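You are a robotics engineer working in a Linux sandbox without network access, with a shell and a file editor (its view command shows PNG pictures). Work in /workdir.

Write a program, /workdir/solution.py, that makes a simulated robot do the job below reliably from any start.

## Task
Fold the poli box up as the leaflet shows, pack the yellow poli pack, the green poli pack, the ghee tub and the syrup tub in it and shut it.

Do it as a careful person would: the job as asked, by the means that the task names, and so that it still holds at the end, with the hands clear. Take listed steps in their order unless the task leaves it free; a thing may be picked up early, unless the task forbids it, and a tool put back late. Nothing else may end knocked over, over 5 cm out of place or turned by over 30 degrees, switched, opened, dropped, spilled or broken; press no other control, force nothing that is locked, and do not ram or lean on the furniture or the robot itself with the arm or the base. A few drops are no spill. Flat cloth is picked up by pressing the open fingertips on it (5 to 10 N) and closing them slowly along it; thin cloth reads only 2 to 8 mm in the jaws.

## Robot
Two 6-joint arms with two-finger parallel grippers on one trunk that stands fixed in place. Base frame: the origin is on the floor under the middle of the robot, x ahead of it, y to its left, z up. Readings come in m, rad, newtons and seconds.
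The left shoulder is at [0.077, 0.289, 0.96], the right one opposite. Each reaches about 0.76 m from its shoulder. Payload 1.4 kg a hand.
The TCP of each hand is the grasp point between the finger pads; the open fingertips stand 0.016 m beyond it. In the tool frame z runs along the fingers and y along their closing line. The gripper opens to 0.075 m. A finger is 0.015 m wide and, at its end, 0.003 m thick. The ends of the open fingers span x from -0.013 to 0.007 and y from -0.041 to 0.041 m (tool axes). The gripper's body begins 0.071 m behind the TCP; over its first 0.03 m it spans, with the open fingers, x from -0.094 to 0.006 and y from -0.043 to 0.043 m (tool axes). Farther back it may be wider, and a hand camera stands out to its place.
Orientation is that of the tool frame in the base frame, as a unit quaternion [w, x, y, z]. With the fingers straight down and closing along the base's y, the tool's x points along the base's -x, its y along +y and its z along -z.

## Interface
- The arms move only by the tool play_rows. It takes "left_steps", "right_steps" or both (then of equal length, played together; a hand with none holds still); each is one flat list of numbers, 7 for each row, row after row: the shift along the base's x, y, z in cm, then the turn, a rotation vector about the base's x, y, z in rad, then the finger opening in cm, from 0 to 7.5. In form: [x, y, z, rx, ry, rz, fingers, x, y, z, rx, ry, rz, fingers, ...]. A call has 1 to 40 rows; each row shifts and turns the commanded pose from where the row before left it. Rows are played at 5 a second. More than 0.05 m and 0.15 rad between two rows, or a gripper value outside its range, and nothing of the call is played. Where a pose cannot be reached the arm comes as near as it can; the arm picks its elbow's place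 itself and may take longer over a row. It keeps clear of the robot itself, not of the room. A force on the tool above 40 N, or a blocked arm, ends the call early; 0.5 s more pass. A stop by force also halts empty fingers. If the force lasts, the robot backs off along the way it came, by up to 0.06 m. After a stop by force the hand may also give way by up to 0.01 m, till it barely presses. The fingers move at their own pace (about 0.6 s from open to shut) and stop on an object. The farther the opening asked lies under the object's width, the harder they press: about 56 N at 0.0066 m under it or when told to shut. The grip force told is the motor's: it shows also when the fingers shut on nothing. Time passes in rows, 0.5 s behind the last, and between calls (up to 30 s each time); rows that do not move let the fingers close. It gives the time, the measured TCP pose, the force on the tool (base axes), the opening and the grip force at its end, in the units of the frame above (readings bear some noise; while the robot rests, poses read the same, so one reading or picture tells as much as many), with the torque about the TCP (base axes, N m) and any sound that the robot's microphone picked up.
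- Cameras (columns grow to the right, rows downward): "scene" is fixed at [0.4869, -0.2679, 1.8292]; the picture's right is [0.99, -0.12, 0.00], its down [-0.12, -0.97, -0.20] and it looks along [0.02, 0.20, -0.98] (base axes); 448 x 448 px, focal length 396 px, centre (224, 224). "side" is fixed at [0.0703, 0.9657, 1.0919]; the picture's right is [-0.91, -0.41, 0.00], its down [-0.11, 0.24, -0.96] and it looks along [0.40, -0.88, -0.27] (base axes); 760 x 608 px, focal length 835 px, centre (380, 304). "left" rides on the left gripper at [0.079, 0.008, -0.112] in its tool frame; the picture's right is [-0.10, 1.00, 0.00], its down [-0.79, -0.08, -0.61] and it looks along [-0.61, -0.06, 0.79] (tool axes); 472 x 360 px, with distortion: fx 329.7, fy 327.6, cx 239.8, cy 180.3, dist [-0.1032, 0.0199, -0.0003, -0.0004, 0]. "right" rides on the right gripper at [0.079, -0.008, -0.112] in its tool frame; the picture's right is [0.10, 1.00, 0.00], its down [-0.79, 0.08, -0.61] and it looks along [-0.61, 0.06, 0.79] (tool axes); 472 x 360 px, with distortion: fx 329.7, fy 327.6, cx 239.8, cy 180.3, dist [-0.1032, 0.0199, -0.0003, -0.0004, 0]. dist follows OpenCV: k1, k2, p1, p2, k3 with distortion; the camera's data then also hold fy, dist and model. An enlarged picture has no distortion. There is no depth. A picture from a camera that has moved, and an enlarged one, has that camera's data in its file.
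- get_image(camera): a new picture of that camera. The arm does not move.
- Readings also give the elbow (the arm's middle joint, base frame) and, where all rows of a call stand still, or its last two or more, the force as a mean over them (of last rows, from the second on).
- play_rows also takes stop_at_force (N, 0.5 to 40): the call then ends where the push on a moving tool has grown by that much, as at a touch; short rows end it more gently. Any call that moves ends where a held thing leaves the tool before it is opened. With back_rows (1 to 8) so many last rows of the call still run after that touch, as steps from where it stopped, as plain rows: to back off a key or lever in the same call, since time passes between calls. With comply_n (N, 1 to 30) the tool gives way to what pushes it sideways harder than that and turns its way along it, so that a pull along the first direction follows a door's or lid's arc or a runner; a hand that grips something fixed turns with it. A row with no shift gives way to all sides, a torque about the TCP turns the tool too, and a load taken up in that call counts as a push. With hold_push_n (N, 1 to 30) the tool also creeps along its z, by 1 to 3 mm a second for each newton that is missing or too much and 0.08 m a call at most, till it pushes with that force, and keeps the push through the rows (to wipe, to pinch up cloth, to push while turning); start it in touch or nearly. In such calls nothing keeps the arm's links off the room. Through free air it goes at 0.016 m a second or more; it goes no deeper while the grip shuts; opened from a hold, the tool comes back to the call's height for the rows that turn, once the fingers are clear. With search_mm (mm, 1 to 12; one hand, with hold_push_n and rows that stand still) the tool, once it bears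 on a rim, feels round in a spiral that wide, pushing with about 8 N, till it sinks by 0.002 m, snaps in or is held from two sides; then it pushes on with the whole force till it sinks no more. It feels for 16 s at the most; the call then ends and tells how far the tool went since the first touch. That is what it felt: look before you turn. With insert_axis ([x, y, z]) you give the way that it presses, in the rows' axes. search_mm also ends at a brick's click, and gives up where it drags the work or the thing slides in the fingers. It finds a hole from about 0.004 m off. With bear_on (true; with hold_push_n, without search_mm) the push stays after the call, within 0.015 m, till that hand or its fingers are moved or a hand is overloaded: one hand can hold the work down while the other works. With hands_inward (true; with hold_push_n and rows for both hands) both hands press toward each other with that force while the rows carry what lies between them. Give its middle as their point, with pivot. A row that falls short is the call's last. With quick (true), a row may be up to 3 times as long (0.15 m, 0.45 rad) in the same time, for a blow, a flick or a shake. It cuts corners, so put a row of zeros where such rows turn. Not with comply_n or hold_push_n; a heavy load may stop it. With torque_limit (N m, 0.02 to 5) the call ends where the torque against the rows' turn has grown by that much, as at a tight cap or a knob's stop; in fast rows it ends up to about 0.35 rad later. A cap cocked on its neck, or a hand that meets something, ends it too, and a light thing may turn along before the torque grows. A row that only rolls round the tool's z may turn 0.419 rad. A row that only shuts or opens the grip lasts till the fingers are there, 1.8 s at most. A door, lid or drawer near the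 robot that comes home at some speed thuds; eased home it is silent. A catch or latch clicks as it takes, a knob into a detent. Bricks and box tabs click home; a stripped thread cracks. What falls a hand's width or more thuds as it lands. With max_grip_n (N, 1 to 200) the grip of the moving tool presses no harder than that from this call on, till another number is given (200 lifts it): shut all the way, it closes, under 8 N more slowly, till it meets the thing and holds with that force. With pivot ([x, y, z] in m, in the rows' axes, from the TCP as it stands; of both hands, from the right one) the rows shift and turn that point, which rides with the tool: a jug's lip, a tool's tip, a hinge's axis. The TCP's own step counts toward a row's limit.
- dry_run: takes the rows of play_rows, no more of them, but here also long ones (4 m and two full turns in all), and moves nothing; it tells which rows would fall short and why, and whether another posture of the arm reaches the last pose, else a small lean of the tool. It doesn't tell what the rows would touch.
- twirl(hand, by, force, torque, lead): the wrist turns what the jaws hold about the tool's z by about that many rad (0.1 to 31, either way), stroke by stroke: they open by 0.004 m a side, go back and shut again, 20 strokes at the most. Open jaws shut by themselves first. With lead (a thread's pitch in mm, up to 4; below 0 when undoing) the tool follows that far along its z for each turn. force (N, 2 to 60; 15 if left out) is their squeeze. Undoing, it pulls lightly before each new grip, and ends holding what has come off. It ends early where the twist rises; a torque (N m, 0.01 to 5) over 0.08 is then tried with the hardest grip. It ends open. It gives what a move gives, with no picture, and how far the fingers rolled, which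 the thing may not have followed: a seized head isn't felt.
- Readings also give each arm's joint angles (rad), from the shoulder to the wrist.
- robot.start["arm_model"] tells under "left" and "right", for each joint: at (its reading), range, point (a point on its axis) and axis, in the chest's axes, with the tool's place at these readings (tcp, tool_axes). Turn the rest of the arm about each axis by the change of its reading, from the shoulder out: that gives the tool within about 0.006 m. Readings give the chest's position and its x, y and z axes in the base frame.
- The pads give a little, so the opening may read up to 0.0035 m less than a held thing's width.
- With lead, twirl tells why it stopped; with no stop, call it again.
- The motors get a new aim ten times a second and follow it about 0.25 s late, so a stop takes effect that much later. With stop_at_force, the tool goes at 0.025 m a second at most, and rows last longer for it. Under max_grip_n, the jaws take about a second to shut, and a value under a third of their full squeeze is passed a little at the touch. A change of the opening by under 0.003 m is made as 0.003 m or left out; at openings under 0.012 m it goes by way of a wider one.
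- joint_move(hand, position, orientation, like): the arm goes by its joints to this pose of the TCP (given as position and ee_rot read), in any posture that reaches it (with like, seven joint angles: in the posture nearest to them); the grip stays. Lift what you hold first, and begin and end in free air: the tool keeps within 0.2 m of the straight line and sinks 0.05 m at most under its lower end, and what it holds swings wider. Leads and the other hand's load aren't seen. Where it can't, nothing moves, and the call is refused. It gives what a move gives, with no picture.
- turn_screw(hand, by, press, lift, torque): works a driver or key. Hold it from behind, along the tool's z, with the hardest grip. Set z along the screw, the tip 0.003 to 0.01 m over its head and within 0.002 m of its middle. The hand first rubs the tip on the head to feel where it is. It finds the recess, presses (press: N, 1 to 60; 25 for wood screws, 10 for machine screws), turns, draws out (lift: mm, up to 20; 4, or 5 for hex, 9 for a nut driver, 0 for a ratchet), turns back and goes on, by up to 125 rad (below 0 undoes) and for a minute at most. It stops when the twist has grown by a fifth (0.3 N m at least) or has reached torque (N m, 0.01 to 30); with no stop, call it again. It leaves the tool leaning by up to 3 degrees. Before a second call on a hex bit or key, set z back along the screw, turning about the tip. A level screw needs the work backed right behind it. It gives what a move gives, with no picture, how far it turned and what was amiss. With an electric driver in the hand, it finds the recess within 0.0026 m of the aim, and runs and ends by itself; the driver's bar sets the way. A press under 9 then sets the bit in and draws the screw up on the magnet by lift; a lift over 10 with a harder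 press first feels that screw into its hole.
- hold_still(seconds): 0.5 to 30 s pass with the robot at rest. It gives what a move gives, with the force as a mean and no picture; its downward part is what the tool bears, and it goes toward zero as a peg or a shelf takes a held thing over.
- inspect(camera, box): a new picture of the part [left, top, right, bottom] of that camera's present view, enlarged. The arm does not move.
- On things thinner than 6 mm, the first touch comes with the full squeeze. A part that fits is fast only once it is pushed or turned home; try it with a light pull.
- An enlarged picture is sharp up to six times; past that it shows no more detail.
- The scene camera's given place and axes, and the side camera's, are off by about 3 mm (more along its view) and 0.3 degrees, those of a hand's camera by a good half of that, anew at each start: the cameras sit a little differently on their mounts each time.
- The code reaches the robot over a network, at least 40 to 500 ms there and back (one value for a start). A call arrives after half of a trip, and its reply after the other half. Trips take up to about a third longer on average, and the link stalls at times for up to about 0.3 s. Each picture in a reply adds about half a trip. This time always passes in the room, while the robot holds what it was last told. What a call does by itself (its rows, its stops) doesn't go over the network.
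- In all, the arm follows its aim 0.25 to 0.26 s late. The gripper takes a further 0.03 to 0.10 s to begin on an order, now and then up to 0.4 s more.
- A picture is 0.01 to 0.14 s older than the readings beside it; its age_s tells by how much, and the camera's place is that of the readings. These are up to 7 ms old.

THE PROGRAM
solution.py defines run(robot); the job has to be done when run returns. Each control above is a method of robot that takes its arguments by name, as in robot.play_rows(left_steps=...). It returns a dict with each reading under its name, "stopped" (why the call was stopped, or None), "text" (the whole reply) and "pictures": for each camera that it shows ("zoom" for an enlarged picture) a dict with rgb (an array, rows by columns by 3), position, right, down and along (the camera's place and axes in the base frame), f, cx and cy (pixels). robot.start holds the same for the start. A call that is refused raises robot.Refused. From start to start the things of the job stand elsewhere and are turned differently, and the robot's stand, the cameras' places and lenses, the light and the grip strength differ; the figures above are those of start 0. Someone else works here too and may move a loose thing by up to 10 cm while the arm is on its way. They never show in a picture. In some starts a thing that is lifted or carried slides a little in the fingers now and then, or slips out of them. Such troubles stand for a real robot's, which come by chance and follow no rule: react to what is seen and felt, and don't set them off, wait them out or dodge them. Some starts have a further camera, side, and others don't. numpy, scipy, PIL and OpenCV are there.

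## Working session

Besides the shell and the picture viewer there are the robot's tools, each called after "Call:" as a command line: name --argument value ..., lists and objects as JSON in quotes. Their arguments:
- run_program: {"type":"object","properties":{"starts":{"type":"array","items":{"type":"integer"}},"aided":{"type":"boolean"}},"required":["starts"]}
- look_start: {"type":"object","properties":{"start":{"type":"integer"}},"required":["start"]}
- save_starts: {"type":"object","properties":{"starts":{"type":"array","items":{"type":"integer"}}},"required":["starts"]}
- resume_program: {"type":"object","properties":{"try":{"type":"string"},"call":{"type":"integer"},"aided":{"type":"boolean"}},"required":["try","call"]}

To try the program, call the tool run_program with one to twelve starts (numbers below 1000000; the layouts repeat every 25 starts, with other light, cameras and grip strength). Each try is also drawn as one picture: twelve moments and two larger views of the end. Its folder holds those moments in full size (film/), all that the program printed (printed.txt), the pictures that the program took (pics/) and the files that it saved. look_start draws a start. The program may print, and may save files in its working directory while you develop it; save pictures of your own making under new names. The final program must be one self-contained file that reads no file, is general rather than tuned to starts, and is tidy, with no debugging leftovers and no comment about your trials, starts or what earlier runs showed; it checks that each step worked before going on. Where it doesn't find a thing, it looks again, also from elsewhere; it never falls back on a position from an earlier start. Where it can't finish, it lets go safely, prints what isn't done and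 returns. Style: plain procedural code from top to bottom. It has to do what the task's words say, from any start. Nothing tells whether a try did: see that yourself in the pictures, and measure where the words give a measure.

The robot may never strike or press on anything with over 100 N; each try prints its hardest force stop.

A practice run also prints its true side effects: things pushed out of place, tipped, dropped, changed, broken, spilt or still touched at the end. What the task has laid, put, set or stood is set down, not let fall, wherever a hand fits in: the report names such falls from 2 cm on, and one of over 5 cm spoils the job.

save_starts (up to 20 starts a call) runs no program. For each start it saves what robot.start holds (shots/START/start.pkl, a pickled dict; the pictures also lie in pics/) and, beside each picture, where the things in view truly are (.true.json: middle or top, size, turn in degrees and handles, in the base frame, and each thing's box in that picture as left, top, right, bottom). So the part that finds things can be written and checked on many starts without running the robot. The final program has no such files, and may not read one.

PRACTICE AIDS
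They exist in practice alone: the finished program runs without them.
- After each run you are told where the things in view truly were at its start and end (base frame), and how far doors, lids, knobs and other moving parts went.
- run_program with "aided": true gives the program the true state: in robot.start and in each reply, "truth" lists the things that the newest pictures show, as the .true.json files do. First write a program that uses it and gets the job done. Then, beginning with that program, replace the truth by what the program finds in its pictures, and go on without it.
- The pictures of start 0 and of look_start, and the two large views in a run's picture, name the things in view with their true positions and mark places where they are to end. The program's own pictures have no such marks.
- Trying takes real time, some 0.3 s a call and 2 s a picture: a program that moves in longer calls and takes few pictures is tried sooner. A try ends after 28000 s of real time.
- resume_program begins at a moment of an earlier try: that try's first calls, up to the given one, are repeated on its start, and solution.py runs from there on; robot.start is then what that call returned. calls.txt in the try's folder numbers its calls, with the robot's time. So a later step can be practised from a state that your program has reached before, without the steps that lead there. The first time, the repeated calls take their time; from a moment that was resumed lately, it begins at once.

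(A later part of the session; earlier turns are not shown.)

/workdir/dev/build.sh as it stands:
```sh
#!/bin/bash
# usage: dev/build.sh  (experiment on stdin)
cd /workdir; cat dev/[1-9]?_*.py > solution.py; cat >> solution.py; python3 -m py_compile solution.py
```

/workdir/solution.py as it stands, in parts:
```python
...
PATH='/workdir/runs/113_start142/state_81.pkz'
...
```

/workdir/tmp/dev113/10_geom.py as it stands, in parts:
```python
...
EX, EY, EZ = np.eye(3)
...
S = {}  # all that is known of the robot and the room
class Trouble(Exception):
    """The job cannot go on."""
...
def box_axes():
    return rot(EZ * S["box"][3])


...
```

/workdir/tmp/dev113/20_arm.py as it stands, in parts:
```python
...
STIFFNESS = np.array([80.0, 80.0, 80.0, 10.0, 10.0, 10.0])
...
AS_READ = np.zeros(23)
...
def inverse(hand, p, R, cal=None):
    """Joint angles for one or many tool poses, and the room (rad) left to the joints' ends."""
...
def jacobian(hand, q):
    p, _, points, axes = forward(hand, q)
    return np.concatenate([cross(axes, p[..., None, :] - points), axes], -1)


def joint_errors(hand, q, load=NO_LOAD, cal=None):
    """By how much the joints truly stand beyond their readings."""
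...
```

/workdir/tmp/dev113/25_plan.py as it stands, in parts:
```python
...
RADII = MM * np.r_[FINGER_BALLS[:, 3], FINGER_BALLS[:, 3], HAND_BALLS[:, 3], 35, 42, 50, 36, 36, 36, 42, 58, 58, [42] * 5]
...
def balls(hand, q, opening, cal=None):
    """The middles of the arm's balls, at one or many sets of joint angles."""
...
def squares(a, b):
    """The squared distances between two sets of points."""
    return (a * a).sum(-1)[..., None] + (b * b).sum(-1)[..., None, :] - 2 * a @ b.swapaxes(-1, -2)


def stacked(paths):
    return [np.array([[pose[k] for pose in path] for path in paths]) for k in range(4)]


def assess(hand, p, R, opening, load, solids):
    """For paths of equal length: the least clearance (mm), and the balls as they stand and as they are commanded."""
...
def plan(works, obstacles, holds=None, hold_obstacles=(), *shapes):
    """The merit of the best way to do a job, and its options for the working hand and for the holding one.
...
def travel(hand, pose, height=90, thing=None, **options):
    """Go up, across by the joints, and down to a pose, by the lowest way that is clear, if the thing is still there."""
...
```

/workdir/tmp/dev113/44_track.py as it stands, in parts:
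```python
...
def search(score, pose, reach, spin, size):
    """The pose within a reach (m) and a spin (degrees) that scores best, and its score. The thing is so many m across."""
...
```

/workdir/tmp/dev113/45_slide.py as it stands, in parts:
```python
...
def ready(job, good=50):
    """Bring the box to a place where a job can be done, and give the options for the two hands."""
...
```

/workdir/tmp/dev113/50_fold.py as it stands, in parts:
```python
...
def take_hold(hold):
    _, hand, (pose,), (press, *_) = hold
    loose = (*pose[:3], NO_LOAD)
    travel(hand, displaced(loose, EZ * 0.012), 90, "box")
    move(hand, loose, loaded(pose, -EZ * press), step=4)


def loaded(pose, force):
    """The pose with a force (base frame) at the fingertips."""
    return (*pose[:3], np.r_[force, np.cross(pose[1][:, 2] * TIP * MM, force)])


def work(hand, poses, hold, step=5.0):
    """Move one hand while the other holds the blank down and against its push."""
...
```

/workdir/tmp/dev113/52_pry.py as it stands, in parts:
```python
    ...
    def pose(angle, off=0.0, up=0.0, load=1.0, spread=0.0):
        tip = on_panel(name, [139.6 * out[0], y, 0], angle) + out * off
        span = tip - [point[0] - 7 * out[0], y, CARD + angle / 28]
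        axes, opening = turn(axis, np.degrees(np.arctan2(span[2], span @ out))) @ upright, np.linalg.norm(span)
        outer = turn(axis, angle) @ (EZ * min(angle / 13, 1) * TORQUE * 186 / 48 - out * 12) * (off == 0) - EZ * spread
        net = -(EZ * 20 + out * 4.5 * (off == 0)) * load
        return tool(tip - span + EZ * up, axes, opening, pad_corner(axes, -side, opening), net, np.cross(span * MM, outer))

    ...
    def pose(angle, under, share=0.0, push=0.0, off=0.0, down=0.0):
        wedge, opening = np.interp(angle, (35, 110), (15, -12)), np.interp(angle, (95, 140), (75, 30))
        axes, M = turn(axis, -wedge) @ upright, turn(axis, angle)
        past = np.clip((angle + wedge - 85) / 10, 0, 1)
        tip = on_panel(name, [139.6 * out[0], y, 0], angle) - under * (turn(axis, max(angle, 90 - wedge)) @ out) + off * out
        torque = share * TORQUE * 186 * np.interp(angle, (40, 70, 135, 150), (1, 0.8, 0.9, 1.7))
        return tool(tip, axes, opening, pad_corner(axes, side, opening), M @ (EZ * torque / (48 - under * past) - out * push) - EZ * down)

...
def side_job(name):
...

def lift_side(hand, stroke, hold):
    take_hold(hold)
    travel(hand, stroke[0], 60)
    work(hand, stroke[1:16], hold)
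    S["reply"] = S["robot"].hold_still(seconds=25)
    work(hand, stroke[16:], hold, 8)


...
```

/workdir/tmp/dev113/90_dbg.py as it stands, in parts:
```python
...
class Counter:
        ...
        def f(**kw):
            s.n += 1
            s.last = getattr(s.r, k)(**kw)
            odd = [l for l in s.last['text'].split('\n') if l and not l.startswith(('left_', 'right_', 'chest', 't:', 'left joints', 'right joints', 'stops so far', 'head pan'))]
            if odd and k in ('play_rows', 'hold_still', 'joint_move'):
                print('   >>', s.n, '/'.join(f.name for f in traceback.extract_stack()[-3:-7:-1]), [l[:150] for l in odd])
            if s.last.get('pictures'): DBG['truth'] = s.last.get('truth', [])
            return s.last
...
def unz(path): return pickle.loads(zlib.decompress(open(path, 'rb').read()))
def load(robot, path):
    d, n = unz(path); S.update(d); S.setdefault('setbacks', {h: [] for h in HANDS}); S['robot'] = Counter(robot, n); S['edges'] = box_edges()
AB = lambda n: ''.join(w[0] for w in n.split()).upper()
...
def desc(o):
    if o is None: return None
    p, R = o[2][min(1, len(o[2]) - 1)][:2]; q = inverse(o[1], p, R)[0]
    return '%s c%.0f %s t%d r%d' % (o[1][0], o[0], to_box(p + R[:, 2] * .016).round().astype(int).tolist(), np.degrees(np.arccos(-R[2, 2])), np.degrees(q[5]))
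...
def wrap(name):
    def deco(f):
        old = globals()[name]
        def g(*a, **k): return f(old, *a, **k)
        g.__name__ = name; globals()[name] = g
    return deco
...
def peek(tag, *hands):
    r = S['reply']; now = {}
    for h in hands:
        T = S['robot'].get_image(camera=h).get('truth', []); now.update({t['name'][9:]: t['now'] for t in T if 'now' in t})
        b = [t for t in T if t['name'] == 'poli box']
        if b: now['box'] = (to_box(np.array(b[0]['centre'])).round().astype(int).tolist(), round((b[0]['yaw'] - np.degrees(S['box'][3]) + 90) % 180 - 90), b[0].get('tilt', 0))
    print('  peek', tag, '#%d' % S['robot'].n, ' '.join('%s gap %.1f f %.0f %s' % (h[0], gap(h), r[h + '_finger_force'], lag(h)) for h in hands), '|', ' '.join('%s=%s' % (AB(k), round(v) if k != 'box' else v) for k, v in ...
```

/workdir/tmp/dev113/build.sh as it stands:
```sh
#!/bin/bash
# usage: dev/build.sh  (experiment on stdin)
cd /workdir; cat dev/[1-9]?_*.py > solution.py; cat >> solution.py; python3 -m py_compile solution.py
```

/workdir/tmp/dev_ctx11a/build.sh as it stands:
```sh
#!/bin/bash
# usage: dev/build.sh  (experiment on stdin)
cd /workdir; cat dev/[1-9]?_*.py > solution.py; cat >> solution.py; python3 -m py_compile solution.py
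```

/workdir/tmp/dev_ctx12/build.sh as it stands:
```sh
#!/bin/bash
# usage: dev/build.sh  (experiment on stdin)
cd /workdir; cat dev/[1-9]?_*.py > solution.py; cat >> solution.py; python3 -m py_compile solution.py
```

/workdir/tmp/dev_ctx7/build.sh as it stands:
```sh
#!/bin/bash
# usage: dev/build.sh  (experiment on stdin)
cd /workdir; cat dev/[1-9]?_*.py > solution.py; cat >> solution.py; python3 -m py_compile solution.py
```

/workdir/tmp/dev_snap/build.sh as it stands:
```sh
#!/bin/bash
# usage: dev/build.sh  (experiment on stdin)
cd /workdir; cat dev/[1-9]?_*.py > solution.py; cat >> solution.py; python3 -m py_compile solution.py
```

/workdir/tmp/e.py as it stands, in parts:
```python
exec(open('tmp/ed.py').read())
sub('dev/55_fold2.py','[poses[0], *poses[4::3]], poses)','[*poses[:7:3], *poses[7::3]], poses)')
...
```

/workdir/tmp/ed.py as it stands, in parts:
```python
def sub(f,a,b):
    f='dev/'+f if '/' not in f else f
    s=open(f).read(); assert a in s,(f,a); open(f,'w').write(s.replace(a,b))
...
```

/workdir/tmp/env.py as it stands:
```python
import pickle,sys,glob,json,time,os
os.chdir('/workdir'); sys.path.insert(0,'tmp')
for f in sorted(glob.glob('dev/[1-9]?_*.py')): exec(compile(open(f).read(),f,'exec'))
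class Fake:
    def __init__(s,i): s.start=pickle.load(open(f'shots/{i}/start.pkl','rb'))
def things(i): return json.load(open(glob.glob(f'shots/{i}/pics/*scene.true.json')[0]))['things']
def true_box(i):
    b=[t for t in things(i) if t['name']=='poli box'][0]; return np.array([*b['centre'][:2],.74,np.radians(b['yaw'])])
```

```bash
cd /workdir; cat > tmp/berth.py <<'E'
exec(open('/workdir/tmp/env.py').read())
import re
_apart = apart
EXTRA = [0]
def apart(a, b): return _apart(a, b) - EXTRA[0]
for run in sys.argv[1:]:
    lines = open(f'{run}/log.txt').read().split('\n'); prev = None; cur = None
    for l in lines:
        if l.startswith('lift_side'): cur = dict(name='left side' if 'LS' in l else 'right side', stop=False, box=None)
        elif cur and l.startswith('  ready'): cur['box'] = eval(re.search(r'\[.*?\]', l)[0]); cur['l'] = l
        elif cur and l.startswith('setback'): cur['stop'] = l[:60]
        elif cur and 'see box' in l: cur['res'] = re.search(r'%s=(-?\d+)' % AB(cur['name']), l)
        m = re.match(r'@(\d+) ', l)
        if m:
            if cur and cur['box']:
                load(None, f'{run}/state_{m[1]}.pkz'); A = unz(f'{run}/state_{prev}.pkz')[0]
                S['angles'] = A['angles']; S['setbacks'] = A['setbacks']
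                if S['angles'][cur['name']] < 12: S['angles'][cur['name']] = 7.
                S['box'] = np.array([cur['box'][0] / 1e3, cur['box'][1] / 1e3, S['box'][2], np.radians(cur['box'][2])])
                out = '%s %s %s -> %s' % (run[-3:], AB(cur['name']), cur['box'], cur['res'] and cur['res'][1])
                job = side_job(cur['name'])
                for EXTRA[0] in (0, 20):
                    mer, w, h = plan(*job)
                    if w is None: out += ' | none'; continue
                    a = assess(w[1], *stacked([w[2]]), [])[1]; b = assess(h[1], *stacked([h[2]]), [])[1]
                    out += ' | %.0f gap %.0f %s %s' % (mer, _apart(a[0], b)[0], desc(w), desc(h))
                print(out, 'STOP' if cur['stop'] else '', flush=True)
            prev = m[1]; cur = None
E
export OMP_NUM_THREADS=1; (python3 tmp/berth.py runs/113_start13* runs/113_start14[01] > tmp/b1.txt &  python3 tmp/berth.py runs/113_start14[2-7] > tmp/b2.txt; wait); cat tmp/b1.txt tmp/b2.txt | sed 's/, / /g'
```

```text
136 RS [340 198 74] -> 95 | 50 gap 29 l c0 [99 0 20] t14 r-20 r c19 [-55 -20 7] t35 r79 | 33 gap 34 l c1 [99 -35 20] t14 r-19 r c20 [-55 -55 7] t35 r79 
136 LS [411 62 12] -> 8 | -14 gap 5 r c11 [-100 40 23] t33 r-46 l c8 [35 85 6] t21 r33 | none 
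136 LS [421 104 18] -> 95 | -6 gap 6 r c11 [-100 40 23] t33 r-51 l c8 [35 85 6] t21 r33 | none 
137 LS [477 32 9] -> 8 | 22 gap 33 r c11 [-100 -30 23] t33 r108 l c6 [35 20 6] t21 r36 | 5 gap 33 r c11 [-100 -30 23] t33 r108 l c6 [35 20 6] t21 r36 
137 RS [418 167 11] -> 86 | 10 gap 18 l c12 [100 65 23] t33 r90 r c19 [-55 20 7] t35 r-37 | none 
137 LS [465 16 -8] -> 90 | 18 gap 31 l c10 [-100 -5 23] t33 r109 r c7 [35 -55 6] t21 r35 | -0 gap 31 l c10 [-100 -5 23] t33 r109 r c7 [35 -55 6] t21 r35 
138 RS [371 75 53] -> 95 | 45 gap 32 l c11 [100 -40 23] t33 r-13 r c10 [-35 -85 8] t45 r85 | 29 gap 34 l c11 [100 -40 23] t33 r-13 r c10 [-35 -85 7] t35 r78 
138 LS [372 121 31] -> 9 | 20 gap 37 r c10 [-100 5 23] t33 r103 l c9 [35 55 7] t35 r71 | 7 gap 37 r c10 [-100 5 23] t33 r103 l c9 [35 55 7] t35 r71 
138 LS [413 93 36] -> 12 | 34 gap 45 r c11 [-100 40 23] t33 r93 l c7 [15 85 7] t35 r71 | 29 gap 45 r c11 [-100 40 23] t33 r93 l c7 [15 85 7] t35 r71 
138 LS [403 99 37] -> 81 | 34 gap 38 r c11 [-100 40 23] t33 r94 l c10 [35 85 7] t35 r71 | 24 gap 45 r c11 [-100 40 23] t33 r94 l c7 [15 85 7] t35 r70 
138 LS [388 104 36] -> 93 | 35 gap 37 r c11 [-54 40 34] t30 r96 l c10 [35 85 7] t35 r70 | 30 gap 49 r c10 [-54 5 34] t30 r91 l c7 [15 55 7] t35 r71 
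139 LS [385 78 34] -> 11 | 35 gap 25 r c6 [-100 -29 22] t21 r92 l c17 [55 20 6] t21 r33 | 15 gap 25 r c6 [-100 -29 22] t21 r92 l c17 [55 20 6] t21 r33 
139 RS [390 87 38] -> 95 | 43 gap 25 l c5 [100 -6 22] t21 r-34 r c9 [-35 -55 8] t45 r85 | 23 gap 25 l c5 [100 -6 22] t21 r-34 r c9 [-35 -55 8] t45 r85 
139 LS [409 90 46] -> 94 | 29 gap 27 r c11 [-97 40 23] t33 r79 l c8 [35 85 6] t21 r81 | 19 gap 49 r c11 [-97 40 23] t33 r79 l c10 [35 85 7] t35 r71 
140 RS [378 160 19] -> 86 | 43 gap 29 l c12 [100 65 23] t33 r96 r c5 [-15 20 7] t35 r37 | 32 gap 44 l c12 [100 65 23] t33 r96 r c8 [-35 20 7] t35 r80 
140 LS [366 164 190] -> 86 | 44 gap 32 l c11 [-100 -30 23] t33 r93 r c5 [15 20 7] t35 r36 | 31 gap 45 l c11 [-100 -30 23] t33 r93 r c8 [35 20 7] t35 r79 
141 RS [387 188 33] -> 93 | 31 gap 11 l c5 [100 -6 22] t21 r-51 r c9 [-35 -55 7] t35 r80 | 20 gap 42 l c12 [100 65 23] t33 r104 r c8 [-35 20 7] t35 r81 
141 LS [373 172 33] -> 14 | 19 gap 42 r c10 [-100 5 23] t33 r106 l c7 [15 55 7] t35 r69 | 11 gap 42 r c10 [-100 5 23] t33 r106 l c7 [15 55 7] t35 r69 
141 LS [413 105 39] -> 95 | 14 gap 16 r c12 [-96 75 23] t33 r96 l c7 [15 85 7] t35 r71 | none 
142 RS [455 101 74] -> 96 | 47 gap 24 l c0 [99 0 20] t14 r-7 r c8 [-35 55 7] t35 r86 | 27 gap 24 l c0 [99 0 20] t14 r-7 r c8 [-35 55 7] t35 r86 
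142 LS [320 218 41] -> 15 | -1 gap 17 r c12 [-100 -65 23] t33 r95 l c4 [15 -20 6] t21 r80 | none STOP
142 LS [405 48 -5] -> 87 | 4 gap 7 l c11 [-96 30 23] t33 r106 r c4 [15 -20 6] t21 r36 | none 
143 RS [409 197 1] -> -1 | 25 gap 17 l c10 [100 -5 23] t33 r88 r c8 [-35 -55 7] t35 r36 | 3 gap 33 l c11 [100 -40 23] t33 r92 r c7 [-15 -85 7] t35 r79 
143 RS [399 185 0] -> 0 | 28 gap 17 l c10 [100 -5 23] t33 r88 r c8 [-35 -55 7] t35 r36 | 11 gap 34 l c10 [100 -5 23] t33 r88 r c7 [-15 -55 7] t35 r79 
143 LS [401 48 -2] -> 29 | 20 gap 7 r c11 [-87 -30 31] t31 r-38 l c6 [35 20 6] t21 r35 | none 
143 LS [463 41 0] -> 16 | 3 gap 9 l c11 [-89 30 29] t32 r111 r c3 [15 -20 6] t21 r-5 | none 
143 RS [410 203 -5] -> 94 | 22 gap 28 l c11 [100 -40 23] t33 r87 r c7 [-15 -85 7] t35 r79 | 2 gap 28 l c11 [100 -40 23] t33 r87 r c7 [-15 -85 7] t35 r79 
143 LS [473 49 -14] -> 90 | 23 gap 22 l c10 [-96 -5 23] t33 r94 r c4 [15 -55 6] t21 r35 | none 
144 RS [382 110 51] -> 94 | 45 gap 40 l c10 [100 -5 23] t33 r-23 r c9 [-35 -55 7] t35 r78 | 35 gap 40 l c10 [100 -5 23] t33 r-23 r c9 [-35 -55 7] t35 r78 
144 LS [421 91 30] -> 20 | 16 gap 15 r c10 [-100 5 23] t33 r-71 l c6 [15 55 7] t35 r32 | none 
144 LS [414 103 34] -> 19 | 21 gap 8 r c6 [-93 41 24] t21 r103 l c7 [15 85 7] t35 r71 | -20 gap 24 r c12 [-93 75 25] t33 r103 l c20 [55 85 7] t35 r31 
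144 LS [417 96 40] -> 95 | 15 gap 16 r c12 [-94 75 24] t33 r93 l c7 [15 85 7] t35 r71 | none 
145 RS [355 206 12] -> 90 | 41 gap 38 l c10 [100 -5 23] t33 r94 r c9 [-35 -55 7] t35 r79 | 28 gap 38 l c10 [100 -5 23] t33 r94 r c9 [-35 -55 7] t35 r79 
145 LS [340 213 -57] -> 86 | 23 gap 32 l c11 [-100 30 23] t33 r5 r c7 [35 -20 7] t35 r37 | 5 gap 32 l c11 [-100 30 23] t33 r5 r c7 [35 -20 7] t35 r37 
146 RS [387 98 49] -> 96 | 38 gap 39 l c10 [100 -5 23] t33 r-22 r c9 [-35 -55 7] t35 r79 | 28 gap 39 l c10 [100 -5 23] t33 r-22 r c9 [-35 -55 7] t35 r79 
146 LS [376 85 47] -> 69 | 16 gap 16 r c11 [-100 -30 23] t33 r68 l c4 [15 20 6] t21 r82 | -10 gap 25 r c11 [-100 -30 23] t33 r68 l c18 [55 20 7] t35 r-7 STOP
146 LS [407 -15 10] -> 87 | 42 gap 27 r c10 [-62 5 36] t30 r109 l c4 [15 85 6] t21 r-6 | 25 gap 43 r c10 [-62 5 36] t30 r109 l c5 [15 85 6] t21 r34 
147 RS [371 151 34] -> 96 | 32 gap 12 l c5 [100 -6 22] t21 r-45 r c9 [-35 -55 7] t35 r78 | none 
147 LS [417 116 34] -> 13 | 13 gap 14 r c12 [-100 75 23] t33 r104 l c7 [15 85 7] t35 r71 | none 
147 LS [395 209 27] -> 67 | 12 gap 19 r c12 [-97 -65 23] t33 r106 l c4 [15 -20 6] t21 r32 | none STOP
147 LS [380 134 32] -> 85 | 39 gap 39 r c10 [-64 5 36] t30 r100 l c7 [15 55 7] t35 r70 | 34 gap 54 r c10 [-64 5 36] t30 r100 l c10 [35 85 7] t35 r69 
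```

```bash
cd /workdir; cat > tmp/lifts.py <<'E'
import re,sys
for run in sys.argv[1:]:
    cur=None
    for l in open(f'{run}/log.txt'):
        if l.startswith('lift_side'): cur=dict(n='LS' if 'LS' in l else 'RS',w=[],r='',s='')
        elif cur and l.startswith('  ready'): cur['r']=l.strip()[6:]; cur['w']=[]
        elif cur and 'work lag' in l: cur['w'].append(l.strip()[9:])
        elif cur and 'see box' in l: cur['s']=re.search(r'd\[.*?\]',l)[0]+' '+(re.search(cur['n']+r'=-?\d+',l) or [''])[0]
        elif cur and l.startswith('@'):
            if cur['r']: print(run[-3:],cur['n'],re.sub(r' cpu.*|merit ','',cur['r']).replace(', ',' '),'|',cur['s'].replace(', ',' '),'|',cur['w'][:1])
            cur=None
E
python3 tmp/lifts.py runs/113_start* | awk '{print}' | sort -k2,2 -s | cut -c1-170
```

```text
136 LS [411 62 12] -13 r c11 [-100 40 23] t33 r-46 l c8 [35 85 6] t21 r33 | d[10 3 5] LS=8 | ['[ 38 -13  -6] -2d F [ -9  -2 -13]']
136 LS [421 104 18] -6 r c11 [-100 40 23] t33 r-51 l c8 [35 85 6] t21 r33 | d[-4 2 0] LS=95 | ['[ 3 -2 10] +0d F [  9   3 -17]']
137 LS [477 32 9] 21 r c11 [-100 -30 23] t33 r108 l c6 [35 20 6] t21 r36 | d[3 5 3] LS=8 | ['[ 32 -17  -6] -4d F [  6   3 -14]']
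137 LS [465 16 -8] 18 l c10 [-100 -5 23] t33 r110 r c7 [35 -55 6] t21 r35 | d[-4 -4 -1] LS=90 | ['[ 6  1 11] -0d F [ 13  -2 -20]']
138 LS [372 121 31] 25 r c10 [-100 5 23] t33 r103 l c9 [35 55 7] t35 r71 | d[1 10 5] LS=9 | ['[ 31 -13  -8] -4d F [ 10   2 -13]']
138 LS [413 93 36] 34 r c11 [-100 40 23] t33 r93 l c7 [15 85 7] t35 r71 | d[-9 7 1] LS=12 | ['[ 0 -2  8] -0d F [  9   1 -18]']
138 LS [403 99 37] 3 r c11 [-100 40 23] t33 r93 l c10 [35 85 7] t35 r71 | d[-16 5 -2] LS=81 | ['[ 33 -11  -8] -3d F [ -1   1 -13]']
138 LS [388 104 36] 42 r c11 [-54 40 34] t30 r97 l c10 [35 85 7] t35 r70 | d[-9 6 1] LS=93 | ['[-7 -2 -3] -1d F [ -4   0 -15]']
139 LS [385 78 34] 35 r c6 [-100 -29 22] t21 r92 l c17 [55 20 6] t21 r33 | d[5 8 4] LS=11 | ['[ 38 -10  -5] -3d F [ -1   1 -12]']
139 LS [409 90 46] 29 r c11 [-98 40 23] t33 r78 l c8 [35 85 6] t21 r81 | d[-10 6 2] LS=94 | ['[-1  0 10] -0d F [  8  -1 -18]']
140 LS [366 164 190] 43 l c11 [-100 -30 23] t33 r93 r c5 [15 20 7] t35 r36 | d[-10 -14 1] LS=86 | ['[-1 -2  5] -0d F [  1   1 -22]']
141 LS [373 172 33] -inf r c10 [-100 5 23] t33 r106 l c7 [15 55 7] t35 r69 | d[1 12 6] LS=14 | ['[ 25 -16  -7] -3d F [ 18   4 -14]']
141 LS [413 105 39] 19 r c11 [-95 40 23] t33 r91 l c7 [15 85 7] t35 r71 | d[-9 7 1] LS=95 | ['[ 1 -4  9] -0d F [ 21   0 -18]']
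142 LS [320 218 41] 1 r c12 [-100 -65 23] t33 r94 l c4 [15 -20 6] t21 r80 | d[8 10 4] LS=15 | []
142 LS [405 48 -5] 3 l c11 [-97 30 23] t33 r106 r c4 [15 -20 6] t21 r36 | d[-3 -5 -1] LS=87 | ['[0 3 7] +0d F [  4  -1 -20]']
143 LS [401 48 -2] 17 r c11 [-88 -30 30] t32 r-37 l c6 [35 20 6] t21 r35 | d[-3 3 0] LS=29 | ['[ 35 -12  -6] -3d F [  1   2 -13]']
143 LS [463 41 0] -2 l c11 [-91 30 27] t32 r112 r c3 [15 -20 6] t21 r-5 | d[6 -1 -5] LS=16 | ['[27 17 -8] +5d F [  9  -4 -17]']
143 LS [473 49 -14] 23 l c10 [-96 -5 23] t33 r93 r c4 [15 -55 6] t21 r35 | d[-3 -5 -1] LS=90 | ['[ 6  6 10] +0d F [ 14  -2 -20]']
144 LS [421 91 30] 16 r c10 [-100 5 23] t33 r-71 l c6 [15 55 7] t35 r32 | d[-7 12 4] LS=20 | ['[42 -8 -7] -2d F [  7   2 -11]']
144 LS [414 103 34] -15 r c6 [-93 41 24] t21 r102 l c7 [15 85 7] t35 r71 | d[4 14 6] LS=19 | ['[-54 -14   7] -3d F [ 11   2 -19]']
144 LS [417 96 40] 15 r c12 [-94 75 24] t33 r93 l c7 [15 85 7] t35 r71 | d[-10 7 1] LS=95 | ['[0 0 9] +1d F [  3   1 -18]']
145 LS [340 213 -57] 23 l c11 [-100 30 23] t33 r5 r c7 [35 -20 7] t35 r37 | d[-6 -17 -1] LS=86 | ['[0 3 7] +0d F [  5   0 -19]']
146 LS [376 85 47] -inf r c11 [-100 -30 23] t33 r68 l c4 [15 20 6] t21 r82 | d[12 19 3] LS=69 | []
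146 LS [407 -15 10] 42 r c10 [-62 5 36] t30 r109 l c4 [15 85 6] t21 r-6 | d[-2 3 1] LS=87 | ['[-9 -4  4] -1d F [  9   1 -20]']
147 LS [417 116 34] 9 r c12 [-100 75 23] t33 r104 l c7 [15 85 7] t35 r71 | d[-2 13 2] LS=13 | ['[-59  -6   6] -3d F [ 33   3 -21]']
147 LS [395 209 27] 17 r c12 [-97 -65 23] t33 r107 l c4 [15 -20 6] t21 r32 | d[0 0 0] LS=67 | []
147 LS [380 134 32] 39 r c10 [-64 5 36] t30 r101 l c7 [15 55 7] t35 r70 | d[-12 8 1] LS=85 | ['[-9 -1  5] -0d F [  6   1 -17]']
136 RS [340 198 74] 50 l c0 [99 0 20] t14 r-21 r c19 [-55 -20 7] t35 r79 | d[-7 -15 -2] RS=95 | ['[ 2 -2  5] -0d F [ -4  -1 -18]']
137 RS [418 167 11] 9 l c12 [100 65 23] t33 r90 r c19 [-55 20 7] t35 r-37 | d[-8 -12 1] RS=86 | ['[0 1 6] +0d F [  2   0 -21]']
138 RS [371 75 53] 45 l c11 [100 -40 23] t33 r-13 r c10 [-35 -85 8] t45 r85 | d[-17 -12 -2] RS=95 | ['[-2  4  5] +0d F [ -2  -8 -21]']
139 RS [390 87 38] 43 l c5 [100 -6 22] t21 r-33 r c9 [-35 -55 8] t45 r85 | d[0 0 0] RS=95 | ['[-2  5  5] +1d F [ -2  -3 -19]']
140 RS [378 160 19] 43 l c12 [100 65 23] t33 r96 r c5 [-15 20 7] t35 r37 | d[-8 -13 0] RS=86 | ['[4 2 3] +0d F [  0  -1 -19]']
141 RS [387 188 33] 31 l c5 [100 -6 22] t21 r-50 r c9 [-35 -55 7] t35 r80 | d[-13 -15 0] RS=93 | ['[-3  5  4] +1d F [ -2  -2 -20]']
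142 RS [455 101 74] 47 l c0 [99 0 20] t14 r-7 r c8 [-35 55 7] t35 r86 | d[0 0 0] RS=96 | ['[-2 -2  7] -1d F [ -3  -1 -17]']
143 RS [409 197 1] 4 l c10 [100 -5 23] t33 r88 r c8 [-35 -55 7] t35 r36 | d[-8 -11 -1] RS=-1 | ['[-48  -1  -8] -0d F [ -1  -2 -20]']
143 RS [399 185 0] 22 l c10 [100 -5 23] t33 r89 r c9 [-35 -55 7] t35 r79 | d[-8 -12 -1] RS=0 | ['[-48  -1  -7] -0d F [ -1  -2 -21]']
143 RS [410 203 -5] 22 l c11 [100 -40 23] t33 r86 r c7 [-15 -85 7] t35 r79 | d[-12 -13 1] RS=94 | ['[-1  5  7] +1d F [  5  -2 -22]']
144 RS [382 110 51] 45 l c10 [100 -5 23] t33 r-23 r c9 [-35 -55 7] t35 r78 | d[-11 -12 -2] RS=94 | ['[1 0 6] -0d F [  0  -4 -21]']
145 RS [355 206 12] -inf l c10 [100 -5 23] t33 r94 r c9 [-35 -55 7] t35 r79 | d[-8 -12 0] RS=90 | ['[-2  1  4] +0d F [  0  -2 -23]']
146 RS [387 98 49] 34 l c10 [100 -5 23] t33 r-23 r c9 [-35 -55 7] t35 r79 | d[-11 -12 -2] RS=96 | ['[1 0 6] +0d F [ -3  -2 -20]']
147 RS [371 151 34] 33 l c5 [100 -6 22] t21 r-45 r c9 [-35 -55 7] t35 r78 | d[-12 -15 0] RS=96 | ['[-1  5  6] +1d F [  0  -3 -20]']
```

```bash
cd /workdir; python3 - <<'E'
exec(open('tmp/ed.py').read())
sub('dev/52_pry.py','''def lift_side(hand, stroke, hold):
    take_hold(hold)
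    travel(hand, stroke[0], 60)
    work(hand, stroke[1:16], hold)
''','''def aimed(pose, hold, share):
    """The pose with its push across the blank turned toward the holding hand, so that the blank does not spin."""
    way, push = np.array([hold[2][0][0] - pose[0], pose[3][:3]]) @ box_axes()
    return (*pose[:3], pose[3] + loaded(pose, box_axes()[:, 1] * share * push[0] * np.clip(way[1] / way[0], -0.5, 0.5))[3])


def lift_side(hand, stroke, hold):
    take_hold(hold)
    travel(hand, stroke[0], 60)
    work(hand, [aimed(stroke[k], hold, np.interp(k, (7, 10), (1, 0))) for k in range(1, 16)], hold)
''')
E
cat > tmp/x8.py <<'E'
@wrap('work')
def _(f, hand, poses, hold, step=5.0):
    if len(poses) < 10: return f(hand, poses, hold, step)
    f(hand, poses[:8], hold, step); peek('mid', hand, hold[1]); raise Trouble('end')
def run(robot):
    sys.stdout = open('log.txt', 'w', buffering=1)
    load(robot, PATH); name = 'left side'
    try:
        (_, hand, _, stroke), hold = ready(lambda: side_job(name), 42)
        lift_side(hand, stroke, hold)
    except Trouble: pass
    except Exception: traceback.print_exc(file=sys.stdout)
E
(echo "PATH='/workdir/runs/113_start142/state_81.pkz'"; cat tmp/x8.py) | dev/build.sh
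```

```text
(no output)
```

Call:
resume_program --try "113_start142" --call 81 --aided true

```text
start 142: the program ran to its end; ended at 368 s after 17 calls; force stops 1, the hardest at 40 N; side effects: poli box is still touched; picture: runs/117_start142/film.png
truly, at the start (base frame, m): poli box middle [0.457, 0.105, 0.741], turned 74.0 degrees; poli pack middle [0.738, -0.088, 0.757], turned -34.0 degrees; poli box inside top [0.455, 0.105, 0.743], turned 74.0 degrees; poli pack middle [0.693, -0.154, 0.757], turned -34.0 degrees; ghee tub middle [0.608, -0.199, 0.759], turned -34.0 degrees; syrup tub middle [0.683, -0.25, 0.759], turned -34.0 degrees; poli box left back ear middle [0.31, 0.026, 0.741], turned to 0.0 degrees (shut 90.0, open 0.0); poli box back wall middle [0.341, 0.138, 0.741], turned to -0.0 degrees (shut 90.0, open 0.0); poli box left lid wing middle [0.198, 0.068, 0.741], turned to 0.0 degrees (shut 90.0, open 0.0); poli box lid middle [0.229, 0.169, 0.741], turned to -0.0 degrees (shut 90.0, open 0.0); poli box left side middle [0.425, -0.007, 0.741], turned to 0.0 degrees (shut 90.0, open 0.0); poli box right back ear middle [0.373, 0.249, 0.741], turned to 0.0 degrees (shut 90.0, open 0.0); poli box right lid wing middle [0.255, 0.272, 0.741], turned to 0.0 degrees (shut 90.0, open 0.0); poli box right side middle [0.488, 0.216, 0.741], turned to 0.0 degrees (shut 90.0, open 0.0); poli box lid flap middle [0.123, 0.199, 0.741], turned to 0.0 degrees (shut 90.0, open 0.0); poli box left front ear middle [0.543, -0.04, 0.741], turned to -0.0 degrees (shut 90.0, open 0.0)
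truly, at the end (base frame, m): poli box middle [0.322, 0.223, 0.741], turned 42.0 degrees; poli pack middle [0.738, -0.088, 0.757], turned -34.0 degrees; poli box inside top [0.321, 0.224, 0.743], turned 42.0 degrees; poli pack middle [0.693, -0.154, 0.757], turned -34.0 degrees; ghee tub middle [0.608, -0.199, 0.759], turned -34.0 degrees; syrup tub middle [0.683, -0.25, 0.759], turned -34.0 degrees; poli box left front ear middle [0.318, 0.055, 0.745], turned to -0.0 degrees (shut 90.0, open 0.0); poli box left side middle [0.236, 0.146, 0.745], turned to 8.0 degrees (shut 90.0, open 0.0); poli box right side middle [0.39, 0.284, 0.766], turned to 89.6 degrees (shut 90.0, open 0.0); poli box front wall middle [0.403, 0.133, 0.742], turned to 0.1 degrees (shut 90.0, open 0.0); poli box wall top middle [0.421, 0.113, 0.742], turned to -0.0 degrees (shut 90.0, open 0.0); poli box back wall middle [0.241, 0.313, 0.741], turned to 0.0 degrees (shut 90.0, open 0.0); poli box right front ear middle [0.482, 0.213, 0.765], turned to -43.4 degrees (shut 90.0, open 0.0); poli box inner wall middle [0.439, 0.093, 0.742], turned to -0.0 degrees (shut 90.0, open 0.0); poli box right back ear middle [0.328, 0.381, 0.765], turned to -43.6 degrees (shut 90.0, open 0.0); poli box left back ear middle [0.156, 0.235, 0.745], turned to 0.1 degrees (shut 90.0, open 0.0)
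truly, parts that move: poli box left back ear turns from 90 (shut) to 0 (open) degrees: 0 at the start, 0 to 0.1 on the way, 0.1 at the end; poli box back wall turns from 90 (shut) to 0 (open) degrees: -0 at the start, -0.2 to -0 on the way, 0 at the end; poli box left lid wing turns from 90 (shut) to 0 (open) degrees: 0 at the start, 0 to 0 on the way, 0 at the end; poli box lid turns from 90 (shut) to 0 (open) degrees: -0 at the start, -0 to -0 on the way, -0 at the end; poli box left side turns from 90 (shut) to 0 (open) degrees: 0 at the start, 0 to 8 on the way, 8 at the end; poli box right back ear turns from 90 (shut) to 0 (open) degrees: 0 at the start, -43.6 to 0 on the way, -43.6 at the end; poli box right lid wing turns from 90 (shut) to 0 (open) degrees: 0 at the start, 0 to 0 on the way, 0 at the end; poli box right side turns from 90 (shut) to 0 (open) degrees: 0 at the start, 0 to 95.6 on the way, 89.6 at the end
```

```bash
cd /workdir; cut -c1-300 runs/117_start142/log.txt
```

```text
  slide box [441, 80, 72] -> [321, 220, 42]
    see box #91 q0.99  d[0, -1, 0] err[-1, -3, 0] RS=89
  ready [321, 219, 42] merit 3 r c12 [-103, -65, 24] t33 r94 l c4 [15, -20, 6] t21 r80 cpu 9
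   >> 98 work/_/g/_ ['stopped in row 7 (left hand): the force on the tool passed its limit at 40 N (the readings are from after the stop); the commanded pose is now the mea']
Traceback (most recent call last):
  File "solution.py", line 2721, in run
    lift_side(hand, stroke, hold)
    ~~~~~~~~~^^^^^^^^^^^^^^^^^^^^
  File "solution.py", line 1951, in lift_side
    work(hand, [aimed(stroke[k], hold, np.interp(k, (7, 10), (1, 0))) for k in range(1, 16)], hold)
    ~~~~^^^^^^^^^^^^^^^^^^^^^^^^^^^^^^^^^^^^^^^^^^^^^^^^^^^^^^^^^^^^^^^^^^^^^^^^^^^^^^^^^^^^^^^^^^^
  File "solution.py", line 2640, in g
    def g(*a, **k): return f(old, *a, **k)
                           ~^^^^^^^^^^^^^^
  File "solution.py", line 2715, in _
    f(hand, poses[:8], hold, step); peek('mid', hand, hold[1]); raise Trouble('end')
    ~^^^^^^^^^^^^^^^^^^^^^^^^^^^^^
  File "solution.py", line 2640, in g
    def g(*a, **k): return f(old, *a, **k)
                           ~^^^^^^^^^^^^^^
  File "solution.py", line 2690, in _
    def _(f, hand, *a): f(hand, *a); print('      work', lag(hand)) if 'sent' in S and DBG['keep'] else 0
                        ~^^^^^^^^^^
  File "solution.py", line 1812, in work
    play({hand: path, hold[1]: held})
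    ~~~~^^^^^^^^^^^^^^^^^^^^^^^^^^^^^
  File "solution.py", line 332, in play
    raise Setback(reply["stopped"] or "a pose was out of reach")
<run_path>.Setback: stopped in row 7 (left hand): the force on the tool passed its limit at 40 N (the readings are from after the stop); the commanded pose is now the measured one
```

```bash
cd /workdir; cp tmp/dev113/52_pry.py tmp/52_113.py; python3 - <<'E'
s=open('tmp/berth.py').read()
a=s.index("                for EXTRA[0] in (0, 20):"); b=s.index("                print(out,")
s=s[:a]+'''                mer, w, h = plan(*job)
                if w is not None:
                    st = w[3][1:16]; held = [loaded(h[2][0], -h[3][1] * q[3][:3] * [1, 1, 0] - EZ * h[3][0]) for q in st]
                    def both(hand, poses):
                        act, cmd = [], []
                        for p, R, o, ld in poses:
                            q = inverse(hand, p, R)[0]; give = jacobian(hand, q) @ ld / STIFFNESS
                            act.append(balls(hand, q - joint_errors(hand, q, ld), o, AS_READ)); cmd.append(balls(hand, q - joint_errors(hand, q, ld) + give, o, AS_READ))
                        return np.array(act), np.array(cmd)
                    W, H = both(w[1], st), both(h[1], held)
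                    for i, j in ((0, 0), (0, 1), (1, 0), (1, 1)):
                        d = np.sqrt(squares(W[i], H[j])) - RADII[:, None] - RADII; k = np.unravel_index(d.argmin(), d.shape)
                        out += ' | %s%s %3.0f k%d %d,%d' % ('ac'[i], 'ac'[j], d.min() * 1000, *k)
'''+s[b:]
open('tmp/berth2.py','w').write(s)
E
export OMP_NUM_THREADS=1; (python3 tmp/berth2.py runs/113_start13* runs/113_start14[01] > tmp/b1.txt &  python3 tmp/berth2.py runs/113_start14[2-7] > tmp/b2.txt; wait); cat tmp/b1.txt tmp/b2.txt | sed 's/, / /g; s/\[.*\]//'
```

```text
136 RS  -> 95 | aa  37 k14 34,34 | ac  68 k13 25,34 | ca  31 k13 25,22 | cc  48 k10 25,34 
136 LS  -> 8 | aa   6 k14 25,23 | ac  28 k1 20,30 | ca  -1 k11 20,23 | cc  26 k14 20,23 
136 LS  -> 95 | aa   7 k14 25,23 | ac  28 k1 20,30 | ca  -0 k11 20,23 | cc  26 k14 20,23 
137 LS  -> 8 | aa  40 k14 30,23 | ac  43 k10 30,35 | ca  20 k13 30,23 | cc  39 k10 30,35 
137 RS  -> 86 | aa  45 k9 10,25 | ac  74 k9 10,34 | ca  17 k10 10,20 | cc  27 k10 1,25 
137 LS  -> 90 | aa  40 k14 30,30 | ac  46 k10 30,35 | ca  24 k13 30,22 | cc  40 k10 30,35 
138 RS  -> 95 | aa  40 k14 25,22 | ac  83 k14 25,34 | ca  20 k10 20,22 | cc  63 k10 20,34 
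138 LS  -> 9 | aa  51 k14 30,30 | ac  76 k0 1,30 | ca  40 k14 30,30 | cc  72 k14 30,30 
138 LS  -> 12 | aa  52 k10 0,12 | ac  86 k0 1,30 | ca  48 k14 30,23 | cc  79 k14 30,23 
138 LS  -> 81 | aa  52 k14 30,30 | ac  82 k0 1,30 | ca  41 k14 30,30 | cc  73 k14 30,30 
138 LS  -> 93 | aa  51 k14 30,30 | ac  78 k3 12,30 | ca  40 k14 30,30 | cc  70 k14 30,30 
139 LS  -> 11 | aa  27 k14 30,30 | ac  57 k11 30,35 | ca  26 k14 30,30 | cc  34 k14 30,23 
139 RS  -> 95 | aa  45 k14 25,22 | ac  87 k14 25,34 | ca  20 k14 25,3 | cc  69 k10 25,34 
139 LS  -> 94 | aa  33 k14 30,30 | ac  54 k14 30,34 | ca  23 k14 30,30 | cc  53 k11 30,34 
140 RS  -> 86 | aa  51 k9 0,2 | ac  73 k14 30,34 | ca  31 k14 30,22 | cc  69 k12 30,34 
140 LS  -> 86 | aa  50 k9 30,34 | ac  72 k14 30,34 | ca  34 k14 30,22 | cc  69 k12 30,34 
141 RS  -> 93 | aa   5 k14 25,22 | ac  47 k10 20,34 | ca   1 k9 20,22 | cc  50 k13 25,30 
141 LS  -> 14 | aa  45 k8 30,30 | ac  58 k2 30,30 | ca  42 k1 30,30 | cc  53 k1 30,30 
141 LS  -> 95 | aa  17 k9 0,14 | ac  53 k2 30,30 | ca  14 k14 30,23 | cc  36 k14 30,23 
142 RS  -> 96 | aa  36 k14 23,24 | ac  66 k14 30,34 | ca  12 k10 23,24 | cc  43 k10 30,34 
142 LS  -> 15 | aa  15 k4 3,30 | ac  28 k14 30,34 | ca  12 k14 30,30 | cc  26 k11 30,34 STOP
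142 LS  -> 87 | aa  14 k14 30,22 | ac  31 k10 30,35 | ca  -6 k13 30,22 | cc  26 k10 30,35 
143 RS  -> -1 | aa  26 k8 30,34 | ac  56 k14 30,34 | ca  21 k14 30,22 | cc  53 k12 30,34 
143 RS  -> 0 | aa  25 k8 30,34 | ac  54 k14 30,34 | ca  22 k14 30,22 | cc  52 k8 30,34 
143 LS  -> 29 | aa   1 k9 20,23 | ac  34 k14 20,23 | ca  -4 k11 20,23 | cc  26 k9 20,34 
143 LS  -> 16 | aa  37 k14 30,22 | ac  16 k9 11,24 | ca  10 k14 30,22 | cc  13 k8 11,24 
143 RS  -> 94 | aa  47 k7 30,34 | ac  86 k14 30,34 | ca  35 k14 30,22 | cc  79 k14 30,30 
143 LS  -> 90 | aa  49 k14 30,22 | ac  51 k13 30,35 | ca  22 k14 30,22 | cc  44 k10 30,35 
144 RS  -> 94 | aa  42 k14 25,22 | ac  79 k10 20,34 | ca  31 k10 25,30 | cc  44 k13 25,30 
144 LS  -> 20 | aa  13 k14 20,23 | ac  45 k10 20,34 | ca  14 k11 20,27 | cc  38 k10 20,34 
144 LS  -> 19 | aa  15 k6 30,30 | ac  36 k1 30,30 | ca   9 k13 30,23 | cc  35 k14 30,23 
144 LS  -> 95 | aa  21 k9 0,12 | ac  59 k1 30,30 | ca  17 k14 30,23 | cc  39 k14 30,23 
145 RS  -> 90 | aa  62 k14 30,22 | ac  88 k14 30,34 | ca  35 k14 30,22 | cc  83 k12 30,34 
145 LS  -> 86 | aa  48 k14 30,26 | ac  65 k14 30,34 | ca  25 k13 30,24 | cc  46 k13 30,34 
146 RS  -> 96 | aa  31 k14 25,22 | ac  67 k10 20,34 | ca  26 k10 20,22 | cc  50 k13 25,30 
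146 LS  -> 69 | aa  36 k14 30,34 | ac  35 k14 30,34 | ca  13 k14 30,23 | cc  30 k11 30,34 STOP
146 LS  -> 87 | aa  42 k14 30,25 | ac  41 k5 1,25 | ca  21 k13 30,25 | cc  29 k14 30,25 
147 RS  -> 96 | aa  13 k14 25,22 | ac  52 k9 20,34 | ca  10 k9 20,22 | cc  47 k13 25,30 
147 LS  -> 13 | aa  24 k9 0,12 | ac  41 k2 30,30 | ca  14 k14 30,23 | cc  36 k1 30,30 
147 LS  -> 67 | aa  36 k14 30,23 | ac  45 k10 30,35 | ca  11 k13 30,23 | cc  26 k14 30,23 STOP
147 LS  -> 85 | aa  44 k1 30,30 | ac  77 k0 30,30 | ca  40 k1 30,30 | cc  73 k14 30,23 
```

```bash
cd /workdir; cat runs/117_start142/printed.txt | head
```

```text
(no output)
```

```bash
cd /workdir; for s in 137 138 139 141; do echo $s; grep -E '^(@|lift_side|pry)' runs/113_start$s/log.txt | head -12 | tr '\n' ';' | cut -c1-420; echo; done
```

```text
137
@52 stage look round t=160 real=124;pry ;@60 done t=190 real=140;lift_side LS=88 LFE=-15 LBE=-15;@104 done t=360 real=254;pry ;@132 done t=442 real=303;lift_side RS=88 RFE=-15 RBE=-15;@155 done t=545 real=374;pry ;@173 done t=600 real=409;lift_side LS=88 LFE=-15 LBE=-15;

138
@52 stage look round t=155 real=125;pry ;@60 done t=184 real=139;lift_side RS=88 RFE=-15 RBE=-15;@95 done t=324 real=233;pry ;@103 done t=352 real=250;lift_side LS=88 LFE=-15 LBE=-15;@126 done t=460 real=338;pry ;@134 done t=487 real=355;lift_side LS=88 LFE=-15 LBE=-15;

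139
@52 stage look round t=146 real=122;pry ;@81 done t=240 real=182;lift_side LS=88 LFE=-15 LBE=-15;@104 done t=342 real=251;pry ;@112 done t=368 real=267;lift_side RS=88 RFE=-15 RBE=-15;@127 done t=445 real=326;lift_side LS=88 LFE=-15 LBE=-15;@149 done t=551 real=401;@149 stage fold up the sides t=551 real=401;

141
@52 stage look round t=171 real=137;pry ;@60 done t=202 real=155;lift_side RS=88 RFE=-15 RBE=-15;@73 done t=281 real=206;pry ;@81 done t=309 real=223;lift_side LS=88 LFE=-15 LBE=-15;@115 done t=459 real=330;lift_side LS=88 LFE=-15 LBE=-15;@138 done t=572 real=408;@138 stage fold up the sides t=572 real=409;
```

```bash
cd /workdir; (echo "PATH='/workdir/runs/113_start138/state_103.pkz'"; cat tmp/x8.py) | dev/build.sh
```

```text
(no output)
```

Call:
resume_program --try "113_start138" --call 103 --aided true

```text
start 138: the program ran to its end; ended at 409 s after 19 calls; force stops 0; side effects: poli tray was pushed out of place; poli box is still touched; poli box left side is still touched; picture: runs/118_start138/film.png
truly, at the start (base frame, m): poli box middle [0.256, 0.18, 0.741], turned 57.0 degrees; poli pack middle [0.614, 0.087, 0.757], turned -37.0 degrees; poli box inside top [0.254, 0.181, 0.743], turned 57.0 degrees; poli pack middle [0.566, 0.023, 0.757], turned -37.0 degrees; ghee tub middle [0.48, -0.019, 0.759], turned -37.0 degrees; syrup tub middle [0.552, -0.072, 0.759], turned -37.0 degrees; poli box right side middle [0.318, 0.277, 0.741], turned to 0.0 degrees (shut 90.0, open 0.0); poli box right front ear middle [0.421, 0.211, 0.741], turned to -0.0 degrees (shut 90.0, open 0.0); poli box front wall middle [0.357, 0.115, 0.741], turned to -0.0 degrees (shut 90.0, open 0.0); poli box left front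 ear middle [0.297, 0.017, 0.741], turned to -0.0 degrees (shut 90.0, open 0.0); poli box wall top middle [0.38, 0.1, 0.741], turned to -0.0 degrees (shut 90.0, open 0.0); poli box right back ear middle [0.217, 0.342, 0.741], turned to 0.0 degrees (shut 90.0, open 0.0); poli box inner wall middle [0.403, 0.086, 0.741], turned to 0.0 degrees (shut 90.0, open 0.0); poli box back wall middle [0.154, 0.245, 0.741], turned to -0.0 degrees (shut 90.0, open 0.0); poli box left side middle [0.193, 0.082, 0.741], turned to 0.0 degrees (shut 90.0, open 0.0); box leaflet middle [0.533, 0.439, 0.873], turned -42.0 degrees
truly, at the end (base frame, m): poli box middle [0.373, 0.128, 0.741], turned 31.0 degrees; poli pack middle [0.699, -0.18, 0.757], turned -45.0 degrees; poli box inside top [0.372, 0.13, 0.743], turned 31.0 degrees; poli pack middle [0.642, -0.237, 0.757], turned -45.0 degrees; ghee tub middle [0.55, -0.265, 0.759], turned -45.0 degrees; syrup tub middle [0.613, -0.329, 0.759], turned -45.0 degrees; poli box left side middle [0.291, 0.08, 0.765], turned to 81.4 degrees (shut 90.0, open 0.0); poli box back wall middle [0.312, 0.232, 0.741], turned to 0.1 degrees (shut 90.0, open 0.0); poli box right side middle [0.452, 0.175, 0.766], turned to 89.4 degrees (shut 90.0, open 0.0); poli box right back ear middle [0.41, 0.282, 0.765], turned to -42.6 degrees (shut 90.0, open 0.0); poli box left back ear middle [0.23, 0.184, 0.765], turned to 0.2 degrees (shut 90.0, open 0.0); poli box left front ear middle [0.353, -0.025, 0.765], turned to 0.1 degrees (shut 90.0, open 0.0); poli box front wall middle [0.434, 0.024, 0.742], turned to 0.1 degrees (shut 90.0, open 0.0); poli box lid middle [0.253, 0.332, 0.742], turned to -0.1 degrees (shut 90.0, open 0.0); poli box wall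 top middle [0.448, 0.001, 0.742], turned to 0.2 degrees (shut 90.0, open 0.0); poli box right lid wing middle [0.342, 0.388, 0.742], turned to 0.1 degrees (shut 90.0, open 0.0)
truly, parts that move: poli box right side turns from 90 (shut) to 0 (open) degrees: 0 at the start, 0 to 159.7 on the way, 89.4 at the end; poli box right front ear turns from 90 (shut) to 0 (open) degrees: -0 at the start, -75 to -0 on the way, -42.5 at the end; poli box front wall turns from 90 (shut) to 0 (open) degrees: -0 at the start, -0 to 0.1 on the way, 0.1 at the end; poli box left front ear turns from 90 (shut) to 0 (open) degrees: -0 at the start, -0 to 0.1 on the way, 0.1 at the end; poli box wall top turns from 90 (shut) to 0 (open) degrees: -0 at the start, -0 to 0.2 on the way, 0.2 at the end; poli box right back ear turns from 90 (shut) to 0 (open) degrees: 0 at the start, -75 to 0 on the way, -42.6 at the end; poli box inner wall turns from 90 (shut) to 0 (open) degrees: 0 at the start, 0 to 0 on the way, 0 at the end; poli box back wall turns from 90 (shut) to 0 (open) degrees: -0 at the start, -0 to 0.1 on the way, 0.1 at the end
```

```bash
cd /workdir; cut -c1-300 runs/118_start138/log.txt
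```

```text
  slide box [354, 63, 51] -> [374, 123, 31]
    see box #113 q0.90  d[-2, -1, 0] err[-2, -5, 0] RS=90
  ready [372, 122, 31] merit 23 r c10 [-103, 5, 24] t33 r103 l c9 [35, 55, 7] t35 r71 cpu 8
      work lag [10  5 11] +2d F [ 9  2 -2]
  peek mid #122 r gap 74.9 f 1 lag [10  5 11] +2d F [ 9  2 -2] l gap 0.0 f 40 lag [-5  3 -3] +1d F [ -3  -2 -14] | LS=81 BW=0 RS=89 RBE=-43 LBE=0 LFE=0 FW=0 L=0 WT=0 RLW=0 B=([4, 5, 0], 0, 0)
```

```bash
cd /workdir; dev/build.sh </dev/null
```

```text
(no output)
```

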